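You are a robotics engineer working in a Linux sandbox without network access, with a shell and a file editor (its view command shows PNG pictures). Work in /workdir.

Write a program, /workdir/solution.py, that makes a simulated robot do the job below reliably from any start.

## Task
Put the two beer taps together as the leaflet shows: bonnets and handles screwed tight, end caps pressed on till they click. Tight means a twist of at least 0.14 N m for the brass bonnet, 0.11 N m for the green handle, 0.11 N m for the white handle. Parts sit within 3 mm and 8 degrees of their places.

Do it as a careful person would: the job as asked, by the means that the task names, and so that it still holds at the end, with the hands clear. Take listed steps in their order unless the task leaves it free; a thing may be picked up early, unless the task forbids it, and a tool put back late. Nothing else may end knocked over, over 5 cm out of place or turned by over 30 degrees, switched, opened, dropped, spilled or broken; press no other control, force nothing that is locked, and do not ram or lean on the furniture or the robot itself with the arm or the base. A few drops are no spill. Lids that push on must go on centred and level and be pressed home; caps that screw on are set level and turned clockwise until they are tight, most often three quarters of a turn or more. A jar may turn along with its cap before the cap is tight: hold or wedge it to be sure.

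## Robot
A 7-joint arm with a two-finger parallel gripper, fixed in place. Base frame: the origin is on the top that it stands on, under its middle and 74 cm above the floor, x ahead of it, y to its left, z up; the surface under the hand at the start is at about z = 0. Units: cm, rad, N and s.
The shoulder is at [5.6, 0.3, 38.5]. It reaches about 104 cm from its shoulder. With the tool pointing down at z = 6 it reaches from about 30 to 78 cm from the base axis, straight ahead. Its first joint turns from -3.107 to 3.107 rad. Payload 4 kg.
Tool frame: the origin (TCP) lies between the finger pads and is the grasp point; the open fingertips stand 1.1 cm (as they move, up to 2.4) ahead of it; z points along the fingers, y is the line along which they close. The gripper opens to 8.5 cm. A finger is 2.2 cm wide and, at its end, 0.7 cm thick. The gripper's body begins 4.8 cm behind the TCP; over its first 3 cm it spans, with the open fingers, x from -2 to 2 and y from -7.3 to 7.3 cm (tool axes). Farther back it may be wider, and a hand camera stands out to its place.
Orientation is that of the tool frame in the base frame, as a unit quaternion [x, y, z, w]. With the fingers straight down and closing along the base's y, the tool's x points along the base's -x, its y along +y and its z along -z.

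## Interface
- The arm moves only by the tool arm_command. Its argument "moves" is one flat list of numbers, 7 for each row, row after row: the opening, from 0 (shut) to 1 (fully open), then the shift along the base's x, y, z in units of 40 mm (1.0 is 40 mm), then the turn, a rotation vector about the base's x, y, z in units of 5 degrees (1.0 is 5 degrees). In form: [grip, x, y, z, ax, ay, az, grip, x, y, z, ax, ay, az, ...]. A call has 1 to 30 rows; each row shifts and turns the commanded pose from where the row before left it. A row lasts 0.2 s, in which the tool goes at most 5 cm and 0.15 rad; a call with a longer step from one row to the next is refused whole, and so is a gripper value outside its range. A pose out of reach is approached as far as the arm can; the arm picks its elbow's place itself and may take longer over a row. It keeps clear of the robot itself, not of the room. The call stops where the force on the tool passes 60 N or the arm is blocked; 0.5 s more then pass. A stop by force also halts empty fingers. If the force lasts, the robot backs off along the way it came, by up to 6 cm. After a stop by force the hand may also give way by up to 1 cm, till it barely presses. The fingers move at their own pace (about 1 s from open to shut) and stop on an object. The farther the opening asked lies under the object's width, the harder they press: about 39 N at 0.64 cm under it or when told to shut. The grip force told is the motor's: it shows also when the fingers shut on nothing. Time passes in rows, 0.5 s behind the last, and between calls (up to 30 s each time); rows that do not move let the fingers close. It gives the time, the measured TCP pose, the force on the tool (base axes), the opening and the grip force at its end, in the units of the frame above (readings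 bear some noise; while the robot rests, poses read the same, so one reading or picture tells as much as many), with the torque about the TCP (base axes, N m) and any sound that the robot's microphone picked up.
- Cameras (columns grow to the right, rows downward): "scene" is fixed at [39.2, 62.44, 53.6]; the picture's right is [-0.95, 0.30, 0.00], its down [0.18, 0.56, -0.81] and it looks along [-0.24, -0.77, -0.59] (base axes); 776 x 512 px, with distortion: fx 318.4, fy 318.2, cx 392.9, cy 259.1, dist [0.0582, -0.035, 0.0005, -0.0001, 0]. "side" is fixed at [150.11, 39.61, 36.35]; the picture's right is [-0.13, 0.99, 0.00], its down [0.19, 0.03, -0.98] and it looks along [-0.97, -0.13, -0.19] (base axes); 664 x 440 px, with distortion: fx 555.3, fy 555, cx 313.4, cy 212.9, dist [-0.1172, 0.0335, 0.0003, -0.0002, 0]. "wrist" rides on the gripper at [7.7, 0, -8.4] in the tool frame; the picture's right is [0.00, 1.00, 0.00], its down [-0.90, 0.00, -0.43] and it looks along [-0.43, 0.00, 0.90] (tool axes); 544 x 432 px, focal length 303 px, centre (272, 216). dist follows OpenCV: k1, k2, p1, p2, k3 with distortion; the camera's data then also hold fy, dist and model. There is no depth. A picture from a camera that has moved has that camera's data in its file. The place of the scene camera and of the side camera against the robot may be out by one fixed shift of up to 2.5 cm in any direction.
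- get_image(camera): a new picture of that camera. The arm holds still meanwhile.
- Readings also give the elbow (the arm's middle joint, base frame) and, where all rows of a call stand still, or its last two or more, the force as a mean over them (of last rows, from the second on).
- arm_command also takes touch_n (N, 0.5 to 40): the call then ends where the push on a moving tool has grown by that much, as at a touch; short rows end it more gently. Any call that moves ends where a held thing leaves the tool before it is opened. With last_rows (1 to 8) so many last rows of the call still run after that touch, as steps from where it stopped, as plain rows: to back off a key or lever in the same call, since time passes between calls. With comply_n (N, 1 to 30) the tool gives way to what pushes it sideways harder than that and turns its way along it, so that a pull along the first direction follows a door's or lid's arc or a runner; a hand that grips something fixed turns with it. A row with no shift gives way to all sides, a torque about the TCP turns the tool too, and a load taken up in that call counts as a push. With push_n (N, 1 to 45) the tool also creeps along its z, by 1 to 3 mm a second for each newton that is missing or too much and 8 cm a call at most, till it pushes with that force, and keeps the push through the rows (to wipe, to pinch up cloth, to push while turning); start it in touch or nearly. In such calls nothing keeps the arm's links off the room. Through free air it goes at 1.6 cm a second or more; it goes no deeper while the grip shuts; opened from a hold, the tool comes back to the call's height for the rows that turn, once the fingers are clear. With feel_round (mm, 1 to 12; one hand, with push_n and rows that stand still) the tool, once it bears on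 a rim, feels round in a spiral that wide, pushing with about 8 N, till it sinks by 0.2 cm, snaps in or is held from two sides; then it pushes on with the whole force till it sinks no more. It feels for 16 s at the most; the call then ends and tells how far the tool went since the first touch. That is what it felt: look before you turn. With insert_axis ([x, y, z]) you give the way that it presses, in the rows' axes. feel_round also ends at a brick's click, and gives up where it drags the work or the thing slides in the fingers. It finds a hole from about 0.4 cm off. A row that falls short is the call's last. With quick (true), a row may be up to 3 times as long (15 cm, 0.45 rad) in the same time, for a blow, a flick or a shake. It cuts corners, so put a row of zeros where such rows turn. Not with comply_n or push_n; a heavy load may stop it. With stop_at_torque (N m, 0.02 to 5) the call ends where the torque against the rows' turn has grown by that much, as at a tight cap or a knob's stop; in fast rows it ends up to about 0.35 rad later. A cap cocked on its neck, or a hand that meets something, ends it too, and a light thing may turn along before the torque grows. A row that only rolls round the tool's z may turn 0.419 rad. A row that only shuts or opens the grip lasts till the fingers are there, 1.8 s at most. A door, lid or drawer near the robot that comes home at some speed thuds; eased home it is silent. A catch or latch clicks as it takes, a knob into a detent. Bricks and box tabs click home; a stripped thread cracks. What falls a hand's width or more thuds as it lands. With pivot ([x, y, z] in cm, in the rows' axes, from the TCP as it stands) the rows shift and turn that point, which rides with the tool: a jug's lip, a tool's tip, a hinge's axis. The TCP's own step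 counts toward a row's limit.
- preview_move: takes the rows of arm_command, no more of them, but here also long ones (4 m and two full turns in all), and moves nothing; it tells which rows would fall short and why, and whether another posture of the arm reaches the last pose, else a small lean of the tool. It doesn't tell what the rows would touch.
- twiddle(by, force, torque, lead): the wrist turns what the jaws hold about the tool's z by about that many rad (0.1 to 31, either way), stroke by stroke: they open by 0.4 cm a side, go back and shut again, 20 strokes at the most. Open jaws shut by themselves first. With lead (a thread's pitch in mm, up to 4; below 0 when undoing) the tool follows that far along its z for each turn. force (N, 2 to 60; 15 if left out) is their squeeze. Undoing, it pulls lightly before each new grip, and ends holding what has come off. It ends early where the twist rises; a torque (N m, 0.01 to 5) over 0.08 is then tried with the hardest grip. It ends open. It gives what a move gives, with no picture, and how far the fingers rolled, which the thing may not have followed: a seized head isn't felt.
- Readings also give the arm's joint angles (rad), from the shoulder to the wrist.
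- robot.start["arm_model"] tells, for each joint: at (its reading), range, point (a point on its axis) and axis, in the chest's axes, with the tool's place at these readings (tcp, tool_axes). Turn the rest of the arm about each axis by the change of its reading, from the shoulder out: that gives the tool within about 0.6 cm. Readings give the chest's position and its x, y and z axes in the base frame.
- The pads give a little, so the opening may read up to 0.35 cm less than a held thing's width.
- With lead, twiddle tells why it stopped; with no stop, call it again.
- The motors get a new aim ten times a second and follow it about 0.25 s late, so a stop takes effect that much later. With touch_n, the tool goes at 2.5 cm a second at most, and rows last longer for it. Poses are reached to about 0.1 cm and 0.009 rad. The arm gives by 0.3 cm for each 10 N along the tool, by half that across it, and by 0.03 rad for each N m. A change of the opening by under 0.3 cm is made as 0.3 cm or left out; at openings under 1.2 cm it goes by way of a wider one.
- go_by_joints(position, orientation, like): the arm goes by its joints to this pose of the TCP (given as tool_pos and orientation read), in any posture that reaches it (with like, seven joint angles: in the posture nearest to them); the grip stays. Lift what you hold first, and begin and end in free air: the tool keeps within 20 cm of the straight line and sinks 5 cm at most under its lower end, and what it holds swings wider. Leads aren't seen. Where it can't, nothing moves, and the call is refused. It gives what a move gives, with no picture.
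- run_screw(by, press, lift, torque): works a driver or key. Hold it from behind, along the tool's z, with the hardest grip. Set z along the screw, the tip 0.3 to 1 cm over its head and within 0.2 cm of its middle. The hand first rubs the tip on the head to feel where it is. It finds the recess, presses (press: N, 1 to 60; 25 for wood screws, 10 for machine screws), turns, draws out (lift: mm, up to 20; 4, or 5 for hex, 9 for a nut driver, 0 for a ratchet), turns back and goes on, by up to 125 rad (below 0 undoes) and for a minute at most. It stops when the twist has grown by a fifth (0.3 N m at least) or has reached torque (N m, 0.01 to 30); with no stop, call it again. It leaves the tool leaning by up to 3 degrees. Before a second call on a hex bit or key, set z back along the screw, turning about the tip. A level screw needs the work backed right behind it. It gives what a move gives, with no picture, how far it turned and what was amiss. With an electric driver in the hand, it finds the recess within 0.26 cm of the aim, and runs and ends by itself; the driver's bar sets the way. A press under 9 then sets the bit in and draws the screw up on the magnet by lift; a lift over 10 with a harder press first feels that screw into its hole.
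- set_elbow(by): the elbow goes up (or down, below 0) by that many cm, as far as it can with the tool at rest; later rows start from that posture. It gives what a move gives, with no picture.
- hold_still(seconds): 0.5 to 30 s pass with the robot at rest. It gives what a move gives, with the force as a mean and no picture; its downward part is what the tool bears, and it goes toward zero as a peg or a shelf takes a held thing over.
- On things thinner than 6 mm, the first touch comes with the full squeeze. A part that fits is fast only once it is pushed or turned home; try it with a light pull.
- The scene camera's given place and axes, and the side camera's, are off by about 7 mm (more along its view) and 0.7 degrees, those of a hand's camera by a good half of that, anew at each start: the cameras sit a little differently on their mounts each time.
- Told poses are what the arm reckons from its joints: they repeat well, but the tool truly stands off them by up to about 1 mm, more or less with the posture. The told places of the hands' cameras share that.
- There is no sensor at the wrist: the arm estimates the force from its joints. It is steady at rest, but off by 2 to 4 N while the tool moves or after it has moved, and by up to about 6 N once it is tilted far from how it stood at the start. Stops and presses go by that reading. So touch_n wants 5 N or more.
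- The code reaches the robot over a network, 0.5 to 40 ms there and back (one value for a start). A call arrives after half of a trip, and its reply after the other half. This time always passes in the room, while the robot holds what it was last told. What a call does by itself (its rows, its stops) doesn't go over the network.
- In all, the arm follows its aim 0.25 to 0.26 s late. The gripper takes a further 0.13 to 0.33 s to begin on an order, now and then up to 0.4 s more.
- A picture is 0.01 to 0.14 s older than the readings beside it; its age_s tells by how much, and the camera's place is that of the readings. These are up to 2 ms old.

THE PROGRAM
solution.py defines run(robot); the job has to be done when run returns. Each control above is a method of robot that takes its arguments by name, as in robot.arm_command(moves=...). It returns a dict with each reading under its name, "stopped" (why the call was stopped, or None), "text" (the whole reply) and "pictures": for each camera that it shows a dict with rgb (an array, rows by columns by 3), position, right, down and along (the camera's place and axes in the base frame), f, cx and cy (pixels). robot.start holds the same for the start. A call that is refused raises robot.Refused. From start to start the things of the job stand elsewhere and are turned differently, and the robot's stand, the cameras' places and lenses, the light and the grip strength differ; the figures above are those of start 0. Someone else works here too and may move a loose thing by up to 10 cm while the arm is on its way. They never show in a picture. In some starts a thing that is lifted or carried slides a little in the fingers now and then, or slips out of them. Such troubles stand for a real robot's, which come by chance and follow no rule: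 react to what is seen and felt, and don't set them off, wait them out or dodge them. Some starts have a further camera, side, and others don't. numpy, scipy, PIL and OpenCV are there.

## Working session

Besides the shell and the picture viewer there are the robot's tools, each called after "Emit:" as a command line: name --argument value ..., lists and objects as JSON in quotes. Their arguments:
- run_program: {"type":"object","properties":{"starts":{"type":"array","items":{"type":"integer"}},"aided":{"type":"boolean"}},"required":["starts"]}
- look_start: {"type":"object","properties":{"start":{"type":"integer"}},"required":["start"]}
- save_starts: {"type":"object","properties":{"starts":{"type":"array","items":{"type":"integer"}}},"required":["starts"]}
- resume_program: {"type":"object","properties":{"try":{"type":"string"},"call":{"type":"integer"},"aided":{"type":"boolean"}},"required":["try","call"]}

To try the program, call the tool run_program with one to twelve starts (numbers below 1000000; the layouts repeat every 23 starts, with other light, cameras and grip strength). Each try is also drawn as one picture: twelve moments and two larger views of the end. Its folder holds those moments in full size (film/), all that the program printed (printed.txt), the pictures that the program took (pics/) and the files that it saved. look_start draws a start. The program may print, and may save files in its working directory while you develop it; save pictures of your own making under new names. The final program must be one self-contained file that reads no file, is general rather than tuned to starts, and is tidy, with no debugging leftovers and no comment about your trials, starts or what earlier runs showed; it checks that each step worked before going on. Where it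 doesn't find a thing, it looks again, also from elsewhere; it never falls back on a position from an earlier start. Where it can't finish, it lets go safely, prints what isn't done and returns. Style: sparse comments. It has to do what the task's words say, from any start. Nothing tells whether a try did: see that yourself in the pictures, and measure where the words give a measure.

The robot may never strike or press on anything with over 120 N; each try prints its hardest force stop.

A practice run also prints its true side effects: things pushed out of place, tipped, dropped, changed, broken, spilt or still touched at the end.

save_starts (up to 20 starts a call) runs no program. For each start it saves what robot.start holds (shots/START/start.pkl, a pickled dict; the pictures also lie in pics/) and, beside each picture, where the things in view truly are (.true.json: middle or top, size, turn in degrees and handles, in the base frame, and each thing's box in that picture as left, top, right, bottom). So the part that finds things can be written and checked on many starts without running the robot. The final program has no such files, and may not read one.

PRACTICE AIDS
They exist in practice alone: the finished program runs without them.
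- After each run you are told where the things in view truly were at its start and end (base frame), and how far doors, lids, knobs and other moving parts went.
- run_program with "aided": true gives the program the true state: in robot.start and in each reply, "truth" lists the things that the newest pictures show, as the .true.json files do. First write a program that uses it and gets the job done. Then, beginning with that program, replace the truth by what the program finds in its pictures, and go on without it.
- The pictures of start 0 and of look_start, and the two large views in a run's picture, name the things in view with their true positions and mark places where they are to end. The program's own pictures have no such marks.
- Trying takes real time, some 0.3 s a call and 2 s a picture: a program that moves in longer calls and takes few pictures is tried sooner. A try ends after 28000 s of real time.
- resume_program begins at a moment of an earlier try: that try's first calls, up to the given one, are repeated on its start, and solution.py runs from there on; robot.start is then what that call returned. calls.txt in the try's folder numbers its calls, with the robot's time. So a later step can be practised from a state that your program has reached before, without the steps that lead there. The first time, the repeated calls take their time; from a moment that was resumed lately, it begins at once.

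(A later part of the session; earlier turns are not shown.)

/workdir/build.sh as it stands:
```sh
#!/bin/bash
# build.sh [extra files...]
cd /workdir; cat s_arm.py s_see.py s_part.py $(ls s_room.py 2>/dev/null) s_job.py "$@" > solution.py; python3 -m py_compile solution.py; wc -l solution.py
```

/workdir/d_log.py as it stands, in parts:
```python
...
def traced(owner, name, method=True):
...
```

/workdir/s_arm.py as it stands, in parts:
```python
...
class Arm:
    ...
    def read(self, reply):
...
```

```bash
cd /workdir && cat s_job.py | head -330
```

```text
def polar(radius, angle, z):
    return at_height(SHOULDER, z) + spin(angle)[:, 0] * radius


class Job:
    def __init__(self, robot):
        self.robot, self.arm = robot, Arm(robot)
        self.mount = np.zeros(7)
        self.skyline = STEM_TIP
        self.stem_places = np.array([(*place, 0.) for place in STEM_PLACES])
        self.bed = (*TRAY_PLACE, 0)
        self.chance = np.random.default_rng(0)
        self.done = []

    def room(self, without=None):
        waiting = [part for part in PARTS if part.name not in self.done and part is not without]
        return Room(self.tower, self.board, self.tray_board, self.skyline, waiting)

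    def look(self):
        arm = self.arm
        return View(self.robot.get_image(camera="wrist")["pictures"]["wrist"], self.mount, arm.pos, arm.axes, arm.gap)

    def look_from(self, *pose):
        self.arm.move(pose)
        return self.look()

    def travel(self, p, yaw, lean=0., hang=2.5):
        """Go to a pose by way of a height at which what hangs below the tool clears the taps."""
        z, here = self.skyline + 2 + hang, self.arm.aim
        self.arm.move((at_height(here, max(z, here[2])),), (at_height(p, max(z, p[2])), yaw, lean), (p,))

    def take_posture(self):
        arm = self.arm
        arm.opening = FULL_OPENING
        arm.move((at_height(arm.aim, 40),))
        joints = np.array(UPRIGHT_JOINTS) + np.radians([-20, 0, 0, 0, 0, 0, 0])
        arm.read(self.robot.go_by_joints(position=polar(36, -20, 40).tolist(), like=joints.tolist(),
                                         orientation=Rotation.from_matrix(tool_axes(160)).as_quat().tolist()))
        arm.sync()

    def find_plates(self):
        """Look over the table for the tower and the two boards, from further places if need be."""
        views = []
        for places in (((32, -20), (46, 10), (60, 30)), ((50, 50), (62, 5), (48, -25), (34, -55))):
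            self.travel(polar(*places[0], 40), places[0][1] + 180, -12)
            views += [self.look_from(polar(radius, angle, 40), angle + 180, -12) for radius, angle in places]
            if not self.mount.any():
                self.mount[:3] = fit_fingers(views)
                for view in views:
                    view.set_mount(self.mount)
                    view.mask_fingers()
            found = {plate.name: find_plate(views, plate) for plate in PLATES}
            missing = [name for name, (_, likeness) in found.items() if likeness < 0.55]
            if not missing:
                return views, {name: pose for name, (pose, _) in found.items()}
        raise Trouble(f"the {missing[0]} is nowhere to be seen")

    def survey(self):
        """Measure the plates, and at first the camera's error on its mount, from all round the tower."""
        views, poses = self.find_plates()
        over = poses[TOWER.name](0, -2, self.skyline + 10)
        views += [self.look_from(over, azimuth(over) + turn, 0) for turn in (310, 225, 135, 50)]
        poses, self.mount, support = fit_plates(views, poses, self.mount, not self.done)
        if min(support.values()) < 60:
            raise Trouble("the outlines of the tower and the boards are unclear")
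        self.tower, self.board, self.tray_board = (poses[plate.name] for plate in PLATES)

    def in_place(self, views, plate, pose):
        poses, _, support = fit_plates(views, {plate.name: pose}, self.mount, False, (5, 3, 2))
        return support[plate.name] > 15 and norm(poses[plate.name].origin - pose.origin) < 0.6

    def stem(self, tap, z):
        return self.tower(self.stem_places[tap]) + UP * z

    def feel_stems(self):
        """Pinch each stem from two sides to learn just where the tool meets it."""
        arm = self.arm
        arm.opening = 2.4
        for tap, turns in enumerate(((90, 180), (180, 90))):
            self.travel(self.stem(tap, 26), self.tower.yaw + turns[0])
            for turn in turns:
                for _ in range(3):
                    arm.move((self.stem(tap, 22), self.tower.yaw + turn))
                    arm.grip(0.2)
                    if abs(arm.gap - STEM_WIDTH) > 0.2:
                        raise Trouble("a tap's stem is not where it was seen")
                    across = spin(turn)[:, 1]
                    miss = (self.tower.local(arm.pos) - self.stem_places[tap]) @ across
                    self.stem_places[tap] += across * miss
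                    arm.grip(2.4)
                    if abs(miss) < 0.08:
                        break

    def view_tray(self, foot, yaw, height, out):
        """Two pictures from the front, from as low as the tower allows."""
        arm, room, guess = self.arm, self.room(), Pose(*foot[:2], yaw)
        arm.opening = FULL_OPENING
        while True:
            poses = [(guess(side * 6, -out, height), yaw + 90 + side * 35, 8) for side in (1, -1)]
            if all(room.clearance_along([p for p, _, _ in poses], *pose[1:], FULL_OPENING) > 0.1 for pose in poses):
                break
            height += 3
        if min(room.clearance_along([arm.aim, poses[0][0]], turn, 8, FULL_OPENING) for turn in (arm.yaw, poses[0][1])) < 0.1:
            self.travel(*poses[0])
        return [self.look_from(*pose) for pose in poses]

    def find_tray(self, tray, foot, yaw, astray):
        """Find the pan or grid where it is expected, else further round; returns its foot and axes, and the views."""
        widenings = [foot, self.tray_board(0, 0, 1.5), self.tower(-12, -4, 1.5), self.tower(2, -4, 2)]
        for middle in widenings if astray else [None] + widenings:
            if middle is not None:
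                foot, axes, _ = find_wire(self.view_tray(middle, yaw, 27, 4), tray.wire, middle, yaw, (-1, 0, 1))
                if norm(foot[:2]) < 22:
                    continue
                yaw = self.tower.yaw + wrap(heading(axes[:, 0]) - self.tower.yaw, 180)
            views = self.view_tray(foot, yaw, 18, 6.5)
            seen, axes, strength = find_wire(views, tray.wire, foot, yaw, (0,))
            if norm(seen - foot) < 2.5 and strength > (0.55 if middle is None else 0.48):
                return seen, axes, views
        raise Trouble(f"the {tray.name} is nowhere to be seen")

    def grasp_tray(self, tray, foot, axes):
        arm = self.arm
        yaw = heading(axes[:, 0]) + tray.turn
        p = foot + axes @ tray.grip - tool_axes(yaw, tray.lean)[:, 2] * tip_lead(tray.width)
        arm.opening = tray.width + 1.5
        arm.move((p + spin(yaw - tray.turn) @ [0, -4, 8], yaw, tray.lean), (p + UP * 3.5,))
        seen, _, strength = fit_wire([self.look()], tray.wire, foot, axes, [.6, .6, 0, 0, 0, 1], [.2, .2, 1, 1, 1, 1])
        if strength < 0.3 or norm(seen - foot) > 0.5 or not arm.descend_onto(p):
            raise Slipped(f"the {tray.name} is no longer there")
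        arm.clamp(tray.width)

    def set_tray_down(self, tray, bed, far, search):
        """Carry it in under the spouts, land it, draw it to the front stops and centre it from there."""
        arm = self.arm
        yaw, back = bed.yaw + tray.turn, spin(bed.yaw)[:, 1]
        p = bed(*tray.grip) + UP * tray.seat - tool_axes(yaw, tray.lean)[:, 2] * tip_lead(tray.width) + 0.05 * back
        if far:
            arm.move((at_height(arm.aim, p[2] + 4.5),), (p - 6 * back + UP * 4.2, yaw), (p + UP * 2,))
        else:
            arm.move((at_height(arm.aim, p[2] + 2),), (p + UP * 2, yaw))
        arm.descend_onto(p + UP * 1.5, (0.2, 0))
        arm.go((p - UP,), step=0.3, touch_n=6)
        if search and arm.pos[2] > p[2] + 0.2:
            arm.press(8, feel_round=4)
        arm.shift(-(tray.play + 0.3) * back, step=0.05, touch_n=5)
        arm.shift(tray.play * back, step=0.05)
        arm.shift(-UP * 0.6, step=0.2, touch_n=5)

    def fit_tray(self, tray):
        """Put the pan or grid in its place, looking and correcting until it sits level and centred."""
        arm, astray = self.arm, False
        foot, yaw = self.tray_board(*tray.slot), self.tray_board.yaw
        for attempt in range(9):
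            foot, axes, views = self.find_tray(tray, foot, yaw, astray)
            yaw = heading(axes[:, 0])
            far, seated = norm((foot - self.tower(*TRAY_PLACE, 0))[:2]) > 3, False
            if not far:
                if not self.in_place(views, TOWER, self.tower):
                    raise Trouble("the tower has moved")
                foot, axes, _ = fit_wire(views, tray.detail, foot, axes, [.1, .1, .1, 4, 1, 1], [.1, .1, .1, 1, 1, 1])
                off = foot - self.tower(*TRAY_PLACE, tray.seat)
                seated = norm(off) < 0.7 and off[2] < 0.17 and axes[2, 2] > np.cos(np.radians(2.5))
                if seated and norm(off[:2]) < 0.15 + 0.02 * attempt:
                    self.bed = (*self.tower.local(foot)[:2], wrap(yaw - self.tower.yaw, 180))
                    return
            try:
                self.grasp_tray(tray, foot, axes)
                if seated:
                    arm.shift(-at_height(off, 0), step=0.05, touch_n=6)
                else:
                    self.set_tray_down(tray, self.tower.moved(*self.bed), far, search=attempt > 2)
                foot, yaw, astray = self.tower(*TRAY_PLACE, tray.seat), self.tower.yaw, False
            except Slipped:
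                yaw, astray = arm.yaw - tray.turn, True
                foot = at_height(arm.pos - spin(yaw) @ tray.grip, foot[2])
            arm.grip(tray.width + 1.3)
            arm.move((arm.aim + UP * 3,), (at_height(arm.aim + spin(yaw) @ [0, -6, 0], min(arm.aim[2] + 9, 17)),))
        raise Trouble(f"the {tray.name} would not settle in its place")

    def sweep(self):
        """Pictures that between them show the table all round the tower and the parts board."""
        self.arm.opening = FULL_OPENING
        self.travel(*self.sweep_poses[0])
        return [self.look_from(*pose) for pose in self.sweep_poses]

    def remember_table(self):
        eyes = [self.tower(x, y, 46) for x, y in ((-16, -8), (0, -16), (-2, 16), (14, 12), (14, -8), (30, 0))]
        self.sweep_poses = [(eye - tool_axes(azimuth(eye) + 180, -15) @ CAMERA, azimuth(eye) + 180, -15) for eye in eyes]
        self.table_before = self.sweep()

    def inspect(self, part, near):
        """Look closely at a place from several sides; returns the part's foot and axis if it lies there."""
        arm, room, shape = self.arm, self.room(part), part.kind.shape
        near, views = at_height(near, room.ground(near)), []
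        arm.opening = FULL_OPENING
        for entry, p, yaw, lean in room.viewpoints(near + UP):
            self.travel(entry, yaw, lean)
            views.append(self.look_from(p))
            arm.move((entry,))
        if len(views) < 2:
            return None
        foot, axis, strength = find_shape(views, shape, near, 1.4 + 0.2 * shape.profile[-1][1])
        others = [other for other in PARTS if other.name not in self.done and other is not part]
        if strength < 0.7 or any(norm((foot - self.board(*other.slot, 0))[:2]) < 1.2 for other in others):
            return None
        if shape.holes[0] == shape.holes[1] and axis[2] < 0:
            return foot + axis * shape.profile[-1][1], -axis
        return foot, axis

    def search(self, part):
        """Find a part that has gone astray, by what has changed on the table; returns its foot and axis."""
        for _ in range(2):
            views = self.sweep()
            if not (self.in_place(views, TOWER, self.tower) and self.in_place(views, PARTS_BOARD, self.board)):
                raise Trouble("the tower or the parts board has moved")
            for place, _ in new_things(self.table_before, views, self.room(part), self.tower(8, 0, 0)):
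                found = self.inspect(part, place)
                if found:
                    return found
        raise Trouble(f"the {part.name} is nowhere to be seen")

    def best_grasp(self, part, foot, axis, options):
        """Of the options (cost, yaw, lean, ...) the cheapest that leaves the hand room; returns (entry, option)."""
        room, best = self.room(part), (np.inf, None, None)
        for cost, yaw, lean, *rest in sorted(options):
            yaw = unwound(yaw, foot)
            p = room.grasp_place(part.kind, foot, axis, yaw, lean) if cost < best[0] else None
            if p is not None:
                entry, clearance = room.way_in(p, yaw, lean, part.kind.width + 1.4)
                cost += 60 * max(0, 0.45 - clearance)
                if entry is not None and cost < best[0]:
                    best = cost, entry, (yaw, lean, *rest)
        return best[1:]

    def take(self, part, foot, axis):
        """Close in on the part from the entry, grip it and note where its foot lies in the tool frame."""
        arm = self.arm
        p = self.room(part).grasp_place(part.kind, foot, axis, arm.yaw, arm.lean)
        if p is None or not (arm.go((p + UP * 0.9,), step=1., touch_n=10) and arm.descend_onto(p, (0.3, 0))):
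            raise Slipped(f"the fingers could not get round the {part.name}")
        arm.clamp(part.kind.width)
        self.hold = (foot - arm.pos) @ arm.axes * [1, 0, 1]

    def pick(self, part, foot):
        """Take a part that stands upright; false if it is not there or the hand has no room."""
        arm, kind = self.arm, part.kind
        options = [(0.1 * abs(turn) + abs(lean) + self.chance.random(), azimuth(foot) + 180 + turn, lean)
                   for turn in range(-135, 136, 15) for lean in (0, -4, -8, -13, -19, -25)]
        self.entry, grasp = self.best_grasp(part, foot, UP, options)
        if grasp is None:
            return False
        arm.opening = kind.width + 1.4
        self.travel(self.entry, *grasp)
        foot, strength = fit_shape([self.look()], kind.shape, foot, UP, np.eye(3)[:2], [1.2, 1.2])
        if strength < 0.65:
            return False
        self.take(part, foot, UP)
        return True

    def turn_over(self, part, foot, axis):
        """Move a fallen part to the empty tray board, turning it towards upright as far as the hand can."""
        tilt = np.degrees(np.arccos(np.clip(axis[2], -1, 1)))
        wanted = tilt if tilt < 110 else tilt - 90
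        if 15 < tilt < 165:
            ways = [(heading(axis), wanted), (heading(axis) + 180, -wanted)]
        else:
            ways = product(range(0, 360, 20), (0,) if tilt < 90 else (-90, 90))
        options = []
        for (yaw, turn), lean in product(ways, range(LEANS[0], LEANS[1] + 1, 10)):
            end = np.clip(lean + turn, *LEANS)
            short = abs(lean + turn - end)
            cost, end = (short, end) if short <= part.kind.slack else (100, lean)
            options.append((cost + 0.3 * abs(lean) + 8 * self.chance.random(), yaw, lean, end))
        self.entry, grasp = self.best_grasp(part, foot, axis, options)
        if grasp is None:
            raise Trouble(f"the {part.name} lies where the hand cannot get at it")
        self.arm.opening = part.kind.width + 1.4
        self.travel(self.entry, *grasp[:2])
        self.take(part, foot, axis)
        self.arm.move((self.arm.aim + UP * 0.9,), (self.entry,), step=2)
        self.set_aside(part, grasp[2])

    def set_aside(self, part, lean):
        """Put the held part down on the empty tray board, so that the hand can come at it from either side."""
        arm, room, gap = self.arm, self.room(part), part.kind.width + 1.4

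        def clearance(choice):
            p, yaw = choice
            return min(room.way_in(p + UP * 3 - 2 * tool_axes(yaw, a)[:, 2], yaw, a, gap)[1] for a in (lean, *LEANS))

        spots = [self.tray_board(x, y, TRAY_BOARD.top) for x, y in ((0, -5), (-3, -6), (3, -6))]
        spot, yaw = max(((p, azimuth(p) + turn) for p in spots for turn in range(45, 316, 15)), key=clearance)
        axes = tool_axes(yaw, lean)
        p = spot - axes[:, 2] * tip_lead(part.kind.width)
        self.travel(p + UP * (3 + part.kind.waist), yaw, lean, hang=2.5 + part.kind.waist)
        self.last_seen = spot
        arm.go((p,), step=0.3, touch_n=6)
        arm.shift(UP * 0.08)
        arm.grip(gap)
        arm.move((arm.aim + UP * 0.5,), (arm.aim + UP * 0.5 - 5 * axes[:, 2],), step=1.)

    def fetch(self, part, astray):
        """Get the part into the fingers, upright, wherever and however it lies."""
        if not astray and self.pick(part, self.last_seen):
            return
        for _ in range(5):
            self.last_seen, axis = self.inspect(part, self.last_seen) or self.search(part)
            if axis[2] > np.cos(np.radians(9)) and self.pick(part, self.last_seen):
                return
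            self.turn_over(part, self.last_seen, axis)
        raise Trouble(f"the {part.name} would not stand up")

    def foot(self):
        return self.arm.pos + self.arm.axes @ self.hold

    def over_stem(self, part, z, yaw=None):
        """The tool's place that has the held part's foot on the tap's axis at this height."""
        axes = tool_axes(self.arm.yaw if yaw is None else yaw, self.arm.lean)
        return self.stem(part.tap, z) - axes @ self.hold

    def carry(self, part, z):
        """Lift the part and bring it over its tap, keeping away from the table's edge."""
        arm, yaw = self.arm, self.tower.yaw + 180
        arm.move((arm.aim + UP * 1.5,), (self.entry,), step=2)
        goal = self.over_stem(part, z, yaw)
        height = max(goal[2], self.skyline + 2 + self.hold[2])
        between = self.tower(np.clip(self.tower.local(arm.aim)[0], 18, 22), 0, height)
```

```bash
cd /workdir && cat s_job.py | tail -n +331; cat d_log.py; cat lg.sh; cat dev.py; cat ds.py
```

```text
        if self.room(part).clearance_along([arm.aim, between], arm.yaw, arm.lean, arm.gap) < 0.5:
            between = at_height(arm.aim, height)
        arm.move((between,), (at_height(goal, height), yaw), (goal,))

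    def look_at_held(self, part, depth):
        """See where the part sits in the fingers, allowing it to have slid up or down by depth."""
        view = self.look()
        seen, _ = fit_shape([view], part.kind.shape, self.foot(), UP, spin(self.arm.yaw).T, [1.4, 0.1, depth],
                            masked=False, doubt=0.1 * depth)
        self.hold = self.hold + (seen - self.foot()) @ self.arm.axes * [1, 0, 1]
        return view

    def feel_foot(self, part, tip):
        """Touch the tip with the rim of the part's foot to learn how far the foot hangs."""
        arm = self.arm
        aside = spin(arm.yaw)[:, 1] * (part.kind.shape.profile[0][0] - 0.42)
        if not (arm.descend_onto(self.over_stem(part, tip + 0.9) + aside, (0.4, 0))
                and arm.go((self.over_stem(part, tip - 1) + aside,), step=0.25, touch_n=6)):
            self.hold = self.hold + (tip - self.foot()[2]) * UP @ arm.axes
        arm.move((arm.aim + UP * 1.5,), (self.over_stem(part, tip + 1.5),))

    def thread(self, part):
        """Carry the part to its tap and slip it over the tip; set it aside if it will not go on."""
        arm, kind = self.arm, part.kind
        tip = PIN_TIP if kind is CAP else STEM_TIP
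        self.carry(part, tip + 2.2)
        for _ in range(3):
            if not self.in_place([self.look_at_held(part, 1.4)], TOWER, self.tower):
                self.survey()
                self.travel(self.over_stem(part, tip + 2.2), self.tower.yaw + 180, arm.lean, hang=self.hold[2])
            self.feel_foot(part, tip)
            self.look_at_held(part, 0)
            arm.descend_onto(self.over_stem(part, tip + 0.5), (0.3, 0))
            arm.go((self.over_stem(part, kind.seat - 0.6),), step=0.3, touch_n=7)
            if self.foot()[2] > tip - 0.3:
                arm.press(10, feel_round=3)
            if self.foot()[2] < tip - 0.25:
                return
            arm.move((arm.aim + UP,), (self.over_stem(part, tip + 2.2),))
        self.set_aside(part, arm.lean)
        raise Slipped(f"the {part.name} would not go on its tap")

    def work_down(self, part):
        """Twist the seal to and fro over the stem's step, then push it down."""
        arm, straight = self.arm, self.arm.yaw
        for n in range(14):
            if self.foot()[2] < STEM_STEP - 0.5:
                arm.go((self.over_stem(part, part.kind.seat - 1),), step=0.5)
                return
            yaw = straight - 25 * (-1) ** n
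            arm.aim = arm.aim + 0.6 * at_height(arm.pos - self.over_stem(part, 0), 0)
            arm.go((self.over_stem(part, self.foot()[2] - 1 - 0.05 * n, yaw), yaw), step=0.3)

    def screw(self, part):
        arm = self.arm
        arm.held_width = None
        for _ in range(3):
            arm.read(self.robot.twiddle(by=28, force=20, torque=part.kind.torque, lead=1.25))
            arm.sync()
            arm.opening = arm.gap
            if "torque asked" in (arm.stopped or ""):
                return True
        return False

    def drive(self, part):
        """Take the held part home along the stem; false if a thread did not come tight."""
        arm, kind = self.arm, part.kind
        if kind is SEAL:
            self.work_down(part)
        elif kind is CAP:
            arm.press(16)
        else:
            for _ in range(2):
                if self.foot()[2] > kind.seat + (0.85 if kind.torque else 0.3):
                    arm.press(10, feel_round=2)
        return self.screw(part) if kind.torque else True

    def click(self):
        """Press on, harder each time, until the cap is heard to snap."""
        arm = self.arm
        for newtons in (28, 37, 45):
            if "snap" not in arm.heard:
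                arm.press(newtons)
        if "snap" not in arm.heard:
            arm.shift(-0.35 * UP, step=0.1)

    def feel_top(self, part):
        """Let go and press the fingertips down astride the stem; returns the height where they stop."""
        arm, kind = self.arm, part.kind
        gap = 0.4 if kind is CAP else 1.2
        clear = (PIN_TIP if kind is CAP else STEM_TIP) + kind.shape.profile[-1][1] + 0.6
        arm.grip(kind.width + 1.2)
        arm.move((self.stem(part.tap, clear + tip_lead(gap)), self.tower.yaw + 180, 0))
        arm.grip(gap)
        arm.go((self.stem(part.tap, kind.top - 1.2 + tip_lead(gap)),), step=0.4, touch_n=16)
        if kind is CAP and arm.stopped and abs(arm.pos[2] - tip_lead(gap) - kind.top) < 0.5:
            self.click()
        top = arm.pos[2] - tip_lead(gap)
        arm.shift(UP * 2)
        arm.grip(kind.width + 1.4)
        return top

    def regrip(self, part, top):
        arm, kind = self.arm, part.kind
        self.hold = np.array([0, 0, tip_lead(kind.width) + max(0.08, kind.waist - 0.8)])
        arm.descend_onto(self.over_stem(part, top - kind.top + kind.seat), (0.5, 0))
        arm.clamp(kind.width)

    def assemble(self, part):
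        """Fit one part, and feel that it sits at its height; a part that gets away is looked for and fetched again."""
        arm, kind = self.arm, part.kind
        self.last_seen, top = self.board(*part.slot, PARTS_BOARD.top), 0
        for attempt in range(9):
            try:
                if top > kind.top - 0.3:
                    self.regrip(part, top)
                else:
                    self.fetch(part, astray=attempt > 0)
                    self.thread(part)
                    arm.heard = ""
                tight = self.drive(part)
            except Slipped:
                tight, top = False, 0
                arm.grip(kind.width + 1.4)
                if norm(self.stem(part.tap, kind.top + 4) - arm.pos) > 9:
                    if arm.pos[2] < self.entry[2]:
                        arm.move((arm.aim + UP * 0.5,), (self.entry,))
                    continue
            top = self.feel_top(part)
            if tight and -0.3 < top - kind.top < 0.25 and (kind is not CAP or "snap" in arm.heard):
                self.skyline = max(self.skyline, kind.seat + kind.shape.profile[-1][1])
                return
        raise Trouble(f"the {part.name} would not go home")

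    def let_go(self):
        """Lower what is held until it bears, open the fingers and rise."""
        arm = self.arm
        if arm.held_width:
            arm.held_width = None
            arm.go((at_height(arm.aim, 2.5),), step=0.4, touch_n=6)
        arm.grip(min(arm.gap + 1.5, FULL_OPENING))
        if self.done[1:]:
            arm.go((at_height(arm.aim, max(arm.aim[2], self.skyline + 10)),), touch_n=15)
        else:
            arm.shift(UP * 3, touch_n=15)

    def insist(self, step, *things):
        """Do a step; after a setback measure the table anew and try again."""
        for tries_left in (2, 1, 0):
            try:
                return step(*things)
            except Trouble:
                if not tries_left:
                    raise
                self.let_go()
                self.survey()

    def run(self):
        self.take_posture()
        self.survey()
        for tray in (PAN, GRID):
            self.insist(self.fit_tray, tray)
            self.done.append(tray.name)
        self.remember_table()
        self.insist(self.feel_stems)
        for part in PARTS:
            self.insist(self.assemble, part)
            self.done.append(part.name)


def run(robot):
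    job = Job(robot)
    try:
        job.run()
    except (Trouble, robot.Refused) as trouble:
        left = [thing.name for thing in (PAN, GRID, *PARTS) if thing.name not in job.done]
        print(f"Stopped: {trouble}. Not done: {', '.join(left)}.")
    job.let_go()


# ---- dev logging ----
import pickle, functools, time, traceback
np.set_printoptions(precision=2, suppress=True, linewidth=220)
LOG = open('log.txt', 'w'); META = []; STACK = []; J = [None]; TRUTH = {}
def log(*a): LOG.write('  ' * len(STACK) + ' '.join(map(str, a)) + '\n'); LOG.flush()
def short(x):
    if hasattr(x, 'name'): return x.name
    if isinstance(x, View): return 'view'
    if isinstance(x, Pose): return 'P(%.2f %.2f %.1f)' % (*x.origin[:2], x.yaw)
    if isinstance(x, Shape): return 'shape'
    if isinstance(x, (float, np.floating)): return '%.2f' % x
    if isinstance(x, np.ndarray) and x.shape == (3, 3): return 'rv' + str(Rotation.from_matrix(x).as_rotvec(degrees=True))
    if isinstance(x, np.ndarray) and x.size > 12: return 'arr'
    if isinstance(x, dict): return '{' + ' '.join(short(v) for v in x.values()) + '}'
    if isinstance(x, (list, tuple)): return '(' + ' '.join(short(v) for v in x[:6]) + ')'
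    return str(x)
TN = {'seal': 'rubber seal', 'friction ring': 'friction ring', 'bonnet': 'brass bonnet', 'collar': 'steel collar', 'orange cap': 'orange end cap', 'blue cap': 'blue end cap'}
CUR = [None]
def true_now():
    a = J[0].arm; n = CUR[0]
    if n is None: return ''
    n = next((v for k, v in TN.items() if k in n), n)
    c = [t for t in TRUTH.get('now', []) if t['name'] == n]
    if not c: return ''
    t = min(c, key=lambda t: norm(np.array(t['centre']) - a.pos))
    return 'TRUE %s y%s t%s rel %s' % (t['centre'], t['yaw'], t['tilt'], (np.array(t['centre']) - a.pos) @ a.axes)
class Spy:
    def __init__(s, r): s.r = r; s.start = r.start; s.Refused = r.Refused; s.n = 0
    def __getattr__(s, name):
        f = getattr(s.r, name)
        def g(**k):
            o = f(**k); s.n += 1
            if 'truth' in o: TRUTH['now'] = o['truth']
            if name == 'get_image':
                a = J[0].arm
                META.append(dict(tag='/'.join(STACK) + ' ' + str(CUR[0]), pos=a.pos, axes=a.axes, gap=a.gap, truth=o.get('truth'), mount=J[0].mount, call=s.n, cam={k: v for k, v in o['pictures']['wrist'].items() if k != 'rgb'}))
            elif o.get('stopped') or o.get('heard') or 'push_n' in k or 'touch_n' in k or name == 'twiddle' or 'out of reach' in o['text']:
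                log('#%d' % s.n, name[:3], {x: y for x, y in k.items() if x in ('push_n', 'touch_n', 'feel_round')}, np.array(o['tool_pos']), 'F', o['contact_force'], 'gap', o['finger_gap'], o.get('fingers rolled', ''), 'HEARD %s' % o['heard'] if o.get('heard') else '', (o.get('stopped') or '')[:70], 'OUT OF REACH' if 'out of reach' in o['text'] else '')
            return o
        return g
def traced(owner, name, method=True):
    f = getattr(owner, name) if method else globals()[name]
    @functools.wraps(f)
    def g(*a, **k):
        if method: J[0] = a[0]
        if name in ('assemble', 'fit_tray'): CUR[0] = a[1].name; log('==', CUR[0], 'call', a[0].robot.n, 't', a[0].arm.reply['clock'])
        STACK.append(name); t0 = time.process_time()
        try: r = f(*a, **k)
        except Trouble as e:
            STACK.pop(); log('!!', name, type(e).__name__, e, true_now()); raise
        STACK.pop()
        extra = ''
        if name == 'survey': extra = short([J[0].tower, J[0].board, J[0].tray_board, J[0].mount])
        if name == 'feel_stems': extra = J[0].stem_places[:, :2].ravel()
        if name in ('look_at_held', 'feel_foot', 'thread', 'drive'): extra = 'hold %s foot %.2f' % (J[0].hold, J[0].foot()[2])
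        log(name, '->', short(r), extra, true_now() if method else 'cpu %.1f' % (time.process_time() - t0))
        return r
    setattr(owner, name, g) if method else globals().__setitem__(name, g)
for n in vars(Job).copy():
    if n not in ('__init__', 'look', 'look_from', 'travel', 'check_grip', 'foot', 'stem', 'over_stem', 'run', 'leave_tray', 'take_posture') + globals().get('QUIET', ()) and callable(getattr(Job, n)) and not n.startswith('__'): traced(Job, n)
for n in ('find_plate', 'fit_plates', 'fit_wire', 'fit_shape'): traced(None, n, False)
_run = run
def run(robot):
    try: _run(Spy(robot))
    except Exception: log(traceback.format_exc()); raise
    finally: pickle.dump(META, open('meta.pkl', 'wb'))
#!/bin/bash
# lg.sh run.start from-pattern [lines]
r=${1%.*}; s=${1#*.}; f=$(printf "/workdir/runs/%03d_start%s/log.txt" $r $s)
grep -A${3:-40} -m1 -- "$2" $f | sed 's/stopped in row \([0-9]*\): the force on the tool changed by as much as was.*/touch\1/; s/  */ /g' | cut -c1-${4:-170}
import numpy as np,cv2,time
from ds import shots
from mont import mont
exec(open('s_arm.py').read()+open('s_see.py').read()+open('s_part.py').read())
np.set_printoptions(precision=2,suppress=True,linewidth=200)
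def view(s,mount=np.zeros(7)):
    c=dict(s['cam']); c['rgb']=cv2.imread(s['file'])[...,::-1]; v=View(c,mount,s['pos'],s['axes'],s['gap']); v.s=s; return v
def bgr(v): return np.ascontiguousarray(v.rgb[...,::-1].astype(np.uint8))
def tru(s,name,near=None):
    c=[t for t in s['truth'] if t['name']==name]
    if not c: return None
    return min(c,key=lambda t:norm(np.array(t['centre'])-near)) if near is not None else c[0]
RUNS=['22.1']+[f'23.{i}' for i in range(2,10)]
import pickle,re
CAL=pickle.load(open('cal.pkl','rb'))
SH={'seal':RING_SHAPE,'ring':RING_SHAPE,'collar':COLLAR_SHAPE,'bonnet':BONNET_SHAPE,'handle':HANDLE_SHAPE,'cap':CAP_SHAPE}
NAMES={'seal':['rubber seal']*2,'ring':['friction ring']*2,'bonnet':['brass bonnet']*2,'collar':['steel collar']*2,'handle':['green handle','white handle'],'cap':['orange end cap','blue end cap']}
SLOTS={'seal':[(-7.5,-10),(-2.5,-10)],'ring':[(2.5,-10),(7.5,-10)],'bonnet':[(-5,2),(5,2)],'collar':[(-7.5,-4.5),(-2.5,-4.5)],'handle':[(5,9),(-5,9)],'cap':[(2.5,-4.5),(7.5,-4.5)]}
def overlay(v,P,half=50,sc=3,txt=''):
    uv=v.project(P); c=((uv.min(0)+uv.max(0))/2).round().astype(int)
    o=cv2.resize(cv2.getRectSubPix(cv2.imread(v.s['file']),(2*half+1,)*2,(float(c[0]),float(c[1]))),None,fx=sc,fy=sc,interpolation=cv2.INTER_CUBIC)
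    for p in (uv-c+half+.5)*sc-.5: cv2.circle(o,tuple(p.round().astype(int)),1,(0,0,255),-1)
    cv2.putText(o,txt,(2,12),0,.45,(0,255,255)); return o
import glob,pickle,cv2,numpy as np,os
def shots(key):
    run,st=str(key).split('.'); d=f'/workdir/runs/{int(run):03d}_start{st}'
    m=pickle.load(open(d+'/meta.pkl','rb')); f=[x for x in sorted(glob.glob(d+'/pics/*_wrist.png'),key=lambda x:int(os.path.basename(x).split('_')[0])) if '/000_' not in x]
    f=f[-len(m):] if len(f)>len(m) else f
    assert len(f)==len(m),(len(f),len(m))
    for a,b in zip(m,f): a['file']=b; a['run']=key
    return m
if __name__=='__main__':
    import sys,re
    from mont import mont
    # ds.py cols scale x,y,w,h|- regex runs...
    m=[s for r in sys.argv[5:] for s in shots(r) if re.search(sys.argv[4],s['tag'])]
    x,y,w,h=map(int,sys.argv[3].split(',')) if sys.argv[3]!='-' else (0,0,544,432)
    cv2.imwrite('v/a.png',mont([cv2.imread(s['file'])[y:y+h,x:x+w] for s in m],int(sys.argv[1]),float(sys.argv[2]),[f"{s['run']} {s['tag']}" for s in m])); print(len(m))
```

```bash
cd /workdir && python3 - <<'E'
s=open('d_log.py').read()
s=s.replace("'leave_tray', 'take_posture')","'leave_tray', 'take_posture', 'room', 'view_tray', 'insist')")
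s=s.replace("for n in ('find_plate', 'fit_plates', 'fit_wire', 'fit_shape'): traced(None, n, False)","for n in ('find_plate', 'fit_plates', 'fit_wire', 'fit_shape', 'find_wire', 'find_shape', 'new_things'): traced(None, n, False)")
s=s.replace("        if method: J[0] = a[0]\n","        if method: J[0] = a[0]\n        if STACK and STACK[-1] in ('find_wire', 'find_shape'): return f(*a, **k)\n")
s=s.replace("if name in ('assemble', 'fit_tray'):","if name in ('assemble', 'fit_tray'):")
open('d_log.py','w').write(s)
E
./build.sh d_log.py
```

```text
1292 solution.py
```

Emit:
run_program --starts '[17,19]' --aided true

```text
start 17: the program ran to its end; ended at 931 s after 390 calls; force stops 0; side effects: none; picture: runs/028_start17/film.png
truly, at the start (base frame, cm): tap tower middle [48.5, 11.1, 11.2], turned 34.0 degrees; drip pan middle [33.3, -12.0, 2.1], turned 44.0 degrees; drip grid middle [24.6, -3.0, 3.1], turned 44.0 degrees; rubber seal middle [67.5, 18.1, 1.4], turned 45.0 degrees; friction ring middle [74.6, 25.1, 1.4], turned 45.0 degrees; steel collar middle [63.6, 21.9, 1.7], turned 45.0 degrees; rubber seal middle [71.1, 21.6, 1.4], turned 45.0 degrees; friction ring middle [78.1, 28.7, 1.4], turned 45.0 degrees; steel collar middle [67.2, 25.5, 1.7], turned 45.0 degrees; brass bonnet middle [60.8, 28.3, 2.4], turned 45.0 degrees; green handle middle [62.9, 40.3, 5.1], turned 45.0 degrees; orange end cap middle [70.7, 29.0, 1.9], turned 45.0 degrees; brass bonnet middle [67.9, 35.4, 2.4], turned 45.0 degrees; white handle middle [55.8, 33.3, 5.1], turned 45.0 degrees; blue end cap middle [74.2, 32.6, 1.9], turned 45.0 degrees; left curtain middle [14.2, 59.9, 43.4], slid to 64.46 (shut 0.0, open 80.6)
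truly, at the end (base frame, cm): tap tower middle [48.5, 11.0, 11.2], turned 34.0 degrees; drip pan middle [51.8, 6.2, 2.3], turned 34.0 degrees; drip grid middle [51.8, 6.3, 3.8], turned 34.0 degrees; rubber seal middle [44.7, 7.8, 18.1], turned 49.0 degrees; friction ring middle [44.6, 7.9, 18.9], turned 60.0 degrees; steel collar middle [44.7, 7.8, 20.5], turned 59.0 degrees; rubber seal middle [53.0, 13.4, 18.1], turned 39.0 degrees; friction ring middle [52.9, 13.4, 18.9], turned 58.0 degrees; steel collar middle [53.0, 13.4, 20.5], turned 57.0 degrees; brass bonnet middle [44.6, 7.8, 18.4], turned 71.0 degrees; green handle middle [44.6, 7.8, 25.3], turned 47.0 degrees; orange end cap middle [44.6, 7.8, 29.6], turned 56.0 degrees; brass bonnet middle [52.9, 13.4, 18.4], turned 37.0 degrees; white handle middle [52.9, 13.4, 25.3], turned 46.0 degrees; blue end cap middle [52.9, 13.4, 29.6], turned 54.0 degrees
truly, parts that move: left curtain slides from 0 (shut) to 806 (open) mm: 644.6 at the start, 644.6 to 644.6 on the way, 644.6 at the end

start 19: the program ran to its end; ended at 969 s after 407 calls; force stops 0; side effects: none; picture: runs/028_start19/film.png
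truly, at the start (base frame, cm): tap tower middle [50.1, 9.4, 11.2], turned 47.0 degrees; drip pan middle [33.8, -10.6, 2.1], turned 43.0 degrees; drip grid middle [25.3, -1.4, 3.1], turned 43.0 degrees; rubber seal middle [66.9, 18.5, 1.4], turned 45.0 degrees; friction ring middle [74.0, 25.6, 1.4], turned 45.0 degrees; steel collar middle [63.0, 22.4, 1.7], turned 45.0 degrees; rubber seal middle [70.4, 22.1, 1.4], turned 45.0 degrees; friction ring middle [77.5, 29.1, 1.4], turned 45.0 degrees; steel collar middle [66.5, 26.0, 1.7], turned 45.0 degrees; brass bonnet middle [60.2, 28.8, 2.4], turned 45.0 degrees; green handle middle [62.3, 40.8, 5.1], turned 45.0 degrees; orange end cap middle [70.1, 29.5, 1.9], turned 45.0 degrees; brass bonnet middle [67.3, 35.9, 2.4], turned 45.0 degrees; white handle middle [55.2, 33.8, 5.1], turned 45.0 degrees; blue end cap middle [73.6, 33.0, 1.9], turned 45.0 degrees; left curtain middle [14.2, 59.9, 43.4], slid to 64.46 (shut 0.0, open 80.6)
truly, at the end (base frame, cm): tap tower middle [50.1, 9.4, 11.2], turned 47.0 degrees; drip pan middle [54.4, 5.4, 2.3], turned 47.0 degrees; drip grid middle [54.5, 5.4, 3.8], turned 47.0 degrees; rubber seal middle [47.1, 5.4, 18.1], turned 51.0 degrees; friction ring middle [47.0, 5.3, 18.9], turned 73.0 degrees; steel collar middle [47.0, 5.4, 20.5], turned 75.0 degrees; rubber seal middle [53.9, 12.7, 18.1], turned 58.0 degrees; friction ring middle [53.8, 12.8, 18.9], turned 70.0 degrees; steel collar middle [53.9, 12.7, 20.5], turned 70.0 degrees; brass bonnet middle [47.1, 5.4, 18.4], turned 48.0 degrees; green handle middle [47.1, 5.4, 25.3], turned 60.0 degrees; orange end cap middle [47.1, 5.4, 29.8], turned 69.0 degrees; brass bonnet middle [53.9, 12.7, 18.4], turned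 47.0 degrees; white handle middle [53.9, 12.7, 25.3], turned 64.0 degrees; blue end cap middle [53.9, 12.7, 29.6], turned 67.0 degrees
truly, parts that move: left curtain slides from 0 (shut) to 806 (open) mm: 644.6 at the start, 644.6 to 644.6 on the way, 644.6 at the end
```

```bash
cd /workdir && ./lg.sh 28.17 "== drip pan" 50 200; cat runs/028_start19/printed.txt; ./lg.sh 28.19 "== orange cap" 70 200
```

```text
== drip pan call 17 t 32.4
 find_wire -> ([ 33.42 -12.03 0.98] rv[-0.38 -0.43 43.77] 0.75) cpu 1.9
 find_tray -> ([ 33.42 -12.03 0.98] rv[-0.38 -0.43 43.77] (view view)) TRUE [33.3, -12.0, 2.1] y44.0 t0 rel [-6.57 -0.92 16.89]
 fit_wire -> ([ 33.33 -11.96 0.98] rv[-0.38 -0.43 44.02] 0.57) cpu 0.0
 #24 arm {'touch_n': 10} [ 36.35 -14.89 5.11] F [0.2, -0.4, 0.3] gap 1.76 
 #25 arm {'touch_n': 10} [ 36.32 -15. 4.5 ] F [0.5, 0.6, -0.1] gap 1.76 
 #26 arm {'touch_n': 10} [ 36.26 -14.99 4.12] F [-0.2, -1.2, -0.2] gap 1.76 
 grasp_tray -> None TRUE [33.4, -12.0, 2.1] y44.0 t0 rel [ 0.02 -4.14 2.12]
 #29 arm {'touch_n': 10} [54.01 2.86 6.06] F [0.9, 0.1, -2.2] gap 0.29 
 #30 arm {'touch_n': 10} [54.04 2.83 5.89] F [-0.1, 1.4, -2.8] gap 0.29 
 #31 arm {'touch_n': 6} [54.09 2.83 4.47] F [0.8, 0.7, -4.3] gap 0.29 touch8
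 #32 arm {'touch_n': 5} [54.09 2.73 4.46] F [0.3, 2.2, -2.6] gap 0.29 touch9
 #34 arm {'touch_n': 5} [54.04 2.93 4.45] F [0.3, -1.0, -1.4] gap 0.29 touch3
 set_tray_down -> None TRUE [51.7, 6.3, 2.3] y34.0 t0 rel [-0.06 -4.09 2.17]
 find_wire -> ([51.79 6.34 1.07] rv[ 0.51 -0.37 33.97] 0.77) cpu 1.9
 find_tray -> ([51.79 6.34 1.07] rv[ 0.51 -0.37 33.97] (view view)) TRUE [51.8, 6.3, 2.3] y34.0 t0 rel [-6.57 -1.01 16.78]
 fit_plates -> ({P(48.61 11.11 34.1)} [-0.26 -0.53 0.01 0.04 0.3 -0.03 0. ] {119}) cpu 0.0
 in_place -> True TRUE [51.8, 6.3, 2.3] y34.0 t0 rel [-6.57 -1.01 16.78]
 fit_wire -> ([51.8 6.35 1.07] rv[ 0.53 -0.43 33.97] 0.77) cpu 0.5
fit_tray -> None TRUE [51.8, 6.3, 2.3] y34.0 t0 rel [-6.57 -1.01 16.78]
== drip grid call 40 t 67.8
 find_wire -> ([24.79 -3.13 2.22] rv[ 0.83 0.34 44.27] 0.67) cpu 2.1
 find_tray -> ([24.79 -3.13 2.22] rv[ 0.83 0.34 44.27] (view view)) TRUE [24.6, -3.0, 3.1] y44.0 t0 rel [-6.67 -0.83 15.96]
 fit_wire -> ([24.61 -2.92 2.23] rv[ 0.83 0.34 44.21] 0.48) cpu 0.0
 #47 arm {'touch_n': 10} [27.65 -5.88 6.16] F [-0.1, -2.0, 0.4] gap 3.67 
 #48 arm {'touch_n': 10} [27.53 -5.99 5.64] F [1.0, 0.6, 1.3] gap 3.67 
 #49 arm {'touch_n': 10} [27.62 -5.86 5.3 ] F [0.6, -1.8, 0.9] gap 3.67 
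 grasp_tray -> None TRUE [24.7, -2.9, 3.1] y45.0 t0 rel [-3.45 0.03 3.21]
 #52 arm {'touch_n': 10} [53.89 3.07 7.66] F [0.0, -0.3, -0.9] gap 2.2 
 #53 arm {'touch_n': 10} [53.99 3.08 7.52] F [0.3, -0.1, -0.9] gap 2.2 
 #54 arm {'touch_n': 6} [54.02 3.06 6.07] F [1.1, -1.9, 2.0] gap 2.2 touch7
 #55 arm {'touch_n': 5} [54.36 2.67 6. ] F [-0.1, 0.9, 0.6] gap 2.2 
 #57 arm {'touch_n': 5} [54.17 2.89 6.04] F [0.1, -1.3, 0.1] gap 2.2 touch3
 set_tray_down -> None TRUE [51.8, 6.4, 4.0] y34.0 t4 rel [-3.56 0.02 3.06]
 find_wire -> ([51.94 6.26 3. ] rv[ 1.06 0.45 34.47] 0.70) cpu 2.3
 find_tray -> ([51.94 6.26 3. ] rv[ 1.06 0.45 34.47] (view view)) TRUE [51.8, 6.4, 3.8] y34.0 t0 rel [-6.9 -1.07 15.22]
 fit_plates -> ({P(48.51 11.04 34.1)} [-0.26 -0.53 0.01 0.04 0.3 -0.03 0. ] {130}) cpu 0.0
 in_place -> True TRUE [51.8, 6.4, 3.8] y34.0 t0 rel [-6.9 -1.07 15.22]
 fit_wire -> ([51.89 6.3 2.9 ] rv[-1.68 -0.79 34.41] 0.67) cpu 0.5
fit_tray -> None TRUE [51.8, 6.4, 3.8] y34.0 t0 rel [-6.9 -1.07 15.22]
 sweep -> (view view view view view view) TRUE [51.8, 6.4, 3.8] y34.0 t0 rel [-30.51 11.6 25.08]
remember_table -> None TRUE [51.8, 6.4, 3.8] y34.0 t0 rel [-30.51 11.6 25.08]
feel_stems -> None [-5.02 -0.43 4.96 -0.47] TRUE [51.8, 6.4, 3.8] y34.0 t0 rel [ 5.08 4.93 18.15]
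== first seal call 90 t 149.7
 best_grasp -> ([67.6 18. 8.37] (196.29 0)) TRUE [67.5, 18.1, 1.4] y45.0 t0 rel [ 4.09 -14.63 20.52]
 fit_shape -> ([67.55 18.01 1. ] 1.95) cpu 0.0
 #93 arm {'touch_n': 10} [67.71 17.99 4.32] F [-0.3, 1.8, -0.8] gap 3.17 
 #94 arm {'touch_n': 10} [67.65 17.99 3.68] F [0.7, -0.2, 0.1] gap 3.17 
 #95 arm {'touch_n': 10} [67.57 17.99 3.35] F [0.2, -0.9, 0.0] gap 3.17 
 take -> None TRUE [67.5, 18.0, 1.4] y45.0 t0 rel [-0.09 -0.02 2.07]
 pick -> True TRUE [67.5, 18.0, 1.4] y45.0 t0 rel [-0.09 -0.02 2.07]
== orange cap call 357 t 903.0
 best_grasp -> ([70.1 29.47 8.31] (204.69 0)) TRUE [70.1, 29.5, 1.9] y45.0 t0 rel [23.49 0.81 31.09]
 fit_shape -> ([70.1 29.48 1. ] 1.65) cpu 0.0
 #360 arm {'touch_n': 10} [70.06 29.47 4.23] F [1.3, -1.1, -1.5] gap 4.52 
 #361 arm {'touch_n': 10} [70.12 29.48 3.64] F [-0.2, -1.9, -1.4] gap 4.52 
 #362 arm {'touch_n': 10} [70.08 29.5 3.38] F [0.2, -1.4, -1.3] gap 4.52 
 take -> None TRUE [70.1, 29.5, 1.9] y45.0 t0 rel [0.02 0.01 1.47]
 pick -> True TRUE [70.1, 29.5, 1.9] y45.0 t0 rel [0.02 0.01 1.47]
 fetch -> None TRUE [70.1, 29.5, 1.9] y45.0 t0 rel [0.02 0.01 1.47]
 carry -> None TRUE [46.9, 5.4, 32.5] y67.0 t0 rel [-0.04 0.02 1.46]
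 fit_shape -> ([46.93 5.38 31.54] 1.85) cpu 0.0
 look_at_held -> view hold [-0.04 0. 2.42] foot 31.54 TRUE [46.9, 5.4, 32.5] y67.0 t0 rel [-0.04 0.02 1.46]
 fit_plates -> ({P(50.12 9.56 47.3)} [-0.33 0.18 0.98 -0.21 -0.14 -0.17 0. ] {34}) cpu 0.0
 in_place -> True TRUE [46.9, 5.4, 32.5] y67.0 t0 rel [-0.04 0.02 1.46]
 #367 arm {'touch_n': 10} [47.82 4.73 33.05] F [0.8, -1.7, 0.0] gap 3.0 
 #368 arm {'touch_n': 10} [47.84 4.78 32.68] F [-0.1, -1.0, -0.9] gap 3.0 
 #369 arm {'touch_n': 6} [47.91 4.75 31.78] F [-0.6, -1.8, -0.8] gap 3.0 touch7
 feel_foot -> None hold [-0.04 0. 2.38] foot 30.90 TRUE [47.1, 5.4, 31.8] y67.0 t0 rel [-0.03 -0.01 1.48]
 fit_shape -> ([47.11 5.38 30.9 ] 1.94) cpu 0.0
 look_at_held -> view hold [-0.03 0. 2.38] foot 30.90 TRUE [47.1, 5.4, 31.8] y67.0 t0 rel [-0.03 -0.01 1.48]
 #372 arm {'touch_n': 10} [47.13 5.44 32.57] F [1.1, -1.6, -0.6] gap 3.0 
 #373 arm {'touch_n': 10} [47.06 5.44 32.29] F [0.2, -1.9, -0.1] gap 3.0 
 #374 arm {'touch_n': 7} [47.1 5.44 31.2 ] F [0.5, -1.2, -0.6] gap 3.0 touch5
 thread -> None hold [-0.03 0. 2.38] foot 28.82 TRUE [47.1, 5.4, 29.8] y67.0 t0 rel [-0.03 0.02 1.4 ]
 #375 arm {'push_n': 16} [47.17 5.46 30.77] F [-1.3, -0.4, 12.7] gap 3.0 
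 drive -> True hold [-0.03 0. 2.38] foot 28.39 TRUE [47.1, 5.4, 29.8] y69.0 t0 rel [-0.1 -0.02 0.97]
 #379 arm {'touch_n': 16} [46.95 5.45 33.08] F [-1.3, -0.6, 1.1] gap 0.03 HEARD snap touch5
 click -> None TRUE [47.1, 5.4, 29.8] y69.0 t0 rel [0.09 0.16 3.28]
 feel_top -> 30.69 TRUE [47.1, 5.4, 29.8] y69.0 t0 rel [0.1 0.15 5.24]
assemble -> None TRUE [47.1, 5.4, 29.8] y69.0 t0 rel [0.1 0.15 5.24]
== blue cap call 381 t 933.5
 best_grasp -> ([73.06 32.72 8.4 ] (206.01 -8)) TRUE [73.6, 33.0, 1.9] y45.0 t0 rel [38.56 1.16 32.85]
 fit_shape -> ([73.6 32.99 1. ] 1.59) cpu 0.0
 #384 arm {'touch_n': 10} [73.37 32.89 4.38] F [-0.5, -1.3, -1.0] gap 4.39 
 #385 arm {'touch_n': 10} [73.36 32.94 3.88] F [0.4, -0.4, -0.8] gap 4.39 
 #386 arm {'touch_n': 10} [73.54 32.95 3.46] F [-0.7, -1.5, -1.3] gap 4.39 
 take -> None TRUE [73.6, 33.0, 1.9] y45.0 t0 rel [-0.14 -0.03 1.58]
 pick -> True TRUE [73.6, 33.0, 1.9] y45.0 t0 rel [-0.14 -0.03 1.58]
 fetch -> None TRUE [73.6, 33.0, 1.9] y45.0 t0 rel [-0.14 -0.03 1.58]
 carry -> None TRUE [53.8, 12.7, 32.5] y66.0 t0 rel [-0.12 -0.01 1.49]
 fit_shape -> ([53.82 12.7 31.51] 1.63) cpu 0.0
 look_at_held -> view hold [-0.24 0. 2.47] foot 31.51 TRUE [53.8, 12.7, 32.5] y66.0 t0 rel [-0.12 -0.01 1.49]
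 fit_plates -> ({P(50.19 9.44 47.5)} [-0.33 0.18 0.98 -0.21 -0.14 -0.17 0. ] {48}) cpu 0.0
 in_place -> True TRUE [53.8, 12.7, 32.5] y66.0 t0 rel [-0.12 -0.01 1.49]
 #391 arm {'touch_n': 10} [54.52 11.95 33.19] F [-0.5, 0.3, -1.4] gap 3.0 
 #392 arm {'touch_n': 10} [54.58 11.94 32.69] F [-0.2, -0.6, -1.4] gap 3.0 
 #393 arm {'touch_n': 6} [54.53 11.95 31.86] F [0.3, -1.3, 0.5] gap 3.0 touch6
 feel_foot -> None hold [-0.24 -0. 2.45] foot 30.98 TRUE [53.8, 12.7, 31.9] y66.0 t0 rel [-0.15 0.09 1.53]
 fit_shape -> ([53.77 12.75 30.98] 1.62) cpu 0.0
 look_at_held -> view hold [-0.26 -0. 2.45] foot 30.98 TRUE [53.8, 12.7, 31.9] y66.0 t0 rel [-0.15 0.09 1.53]
 #396 arm {'touch_n': 10} [53.8 12.68 32.7 ] F [-0.2, -0.1, -2.0] gap 3.0 
 #397 arm {'touch_n': 10} [53.75 12.69 32.32] F [1.1, -0.9, -1.6] gap 3.0 
 #398 arm {'touch_n': 7} [53.83 12.71 31.32] F [0.5, -0.5, -0.4] gap 3.0 touch7
 thread -> None hold [-0.26 -0. 2.45] foot 28.86 TRUE [53.9, 12.8, 29.8] y66.0 t0 rel [-0.09 -0. 1.52]
 #399 arm {'push_n': 16} [53.9 12.76 30.84] F [-1.2, -0.9, 11.8] gap 3.0 
 drive -> True hold [-0.26 -0. 2.45] foot 28.38 TRUE [53.9, 12.7, 29.8] y67.0 t0 rel [-0.19 0.04 1.02]
 #403 arm {'touch_n': 16} [53.7 12.69 33.05] F [0.4, -1.3, -0.4] gap 0.4 HEARD snap touch5
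 click -> None TRUE [53.9, 12.7, 29.6] y67.0 t0 rel [0.15 0.13 3.45]
 feel_top -> 30.66 TRUE [53.9, 12.7, 29.6] y67.0 t0 rel [0.16 0.21 5.42]
assemble -> None TRUE [53.9, 12.7, 29.6] y67.0 t0 rel [0.16 0.21 5.42]
 #407 arm {'touch_n': 15} [53.7 12.78 40.55] F [1.5, -0.1, -1.8] gap 5.87 
let_go -> None TRUE [53.9, 12.7, 29.6] y67.0 t0 rel [ 0.13 0.25 10.95]
```

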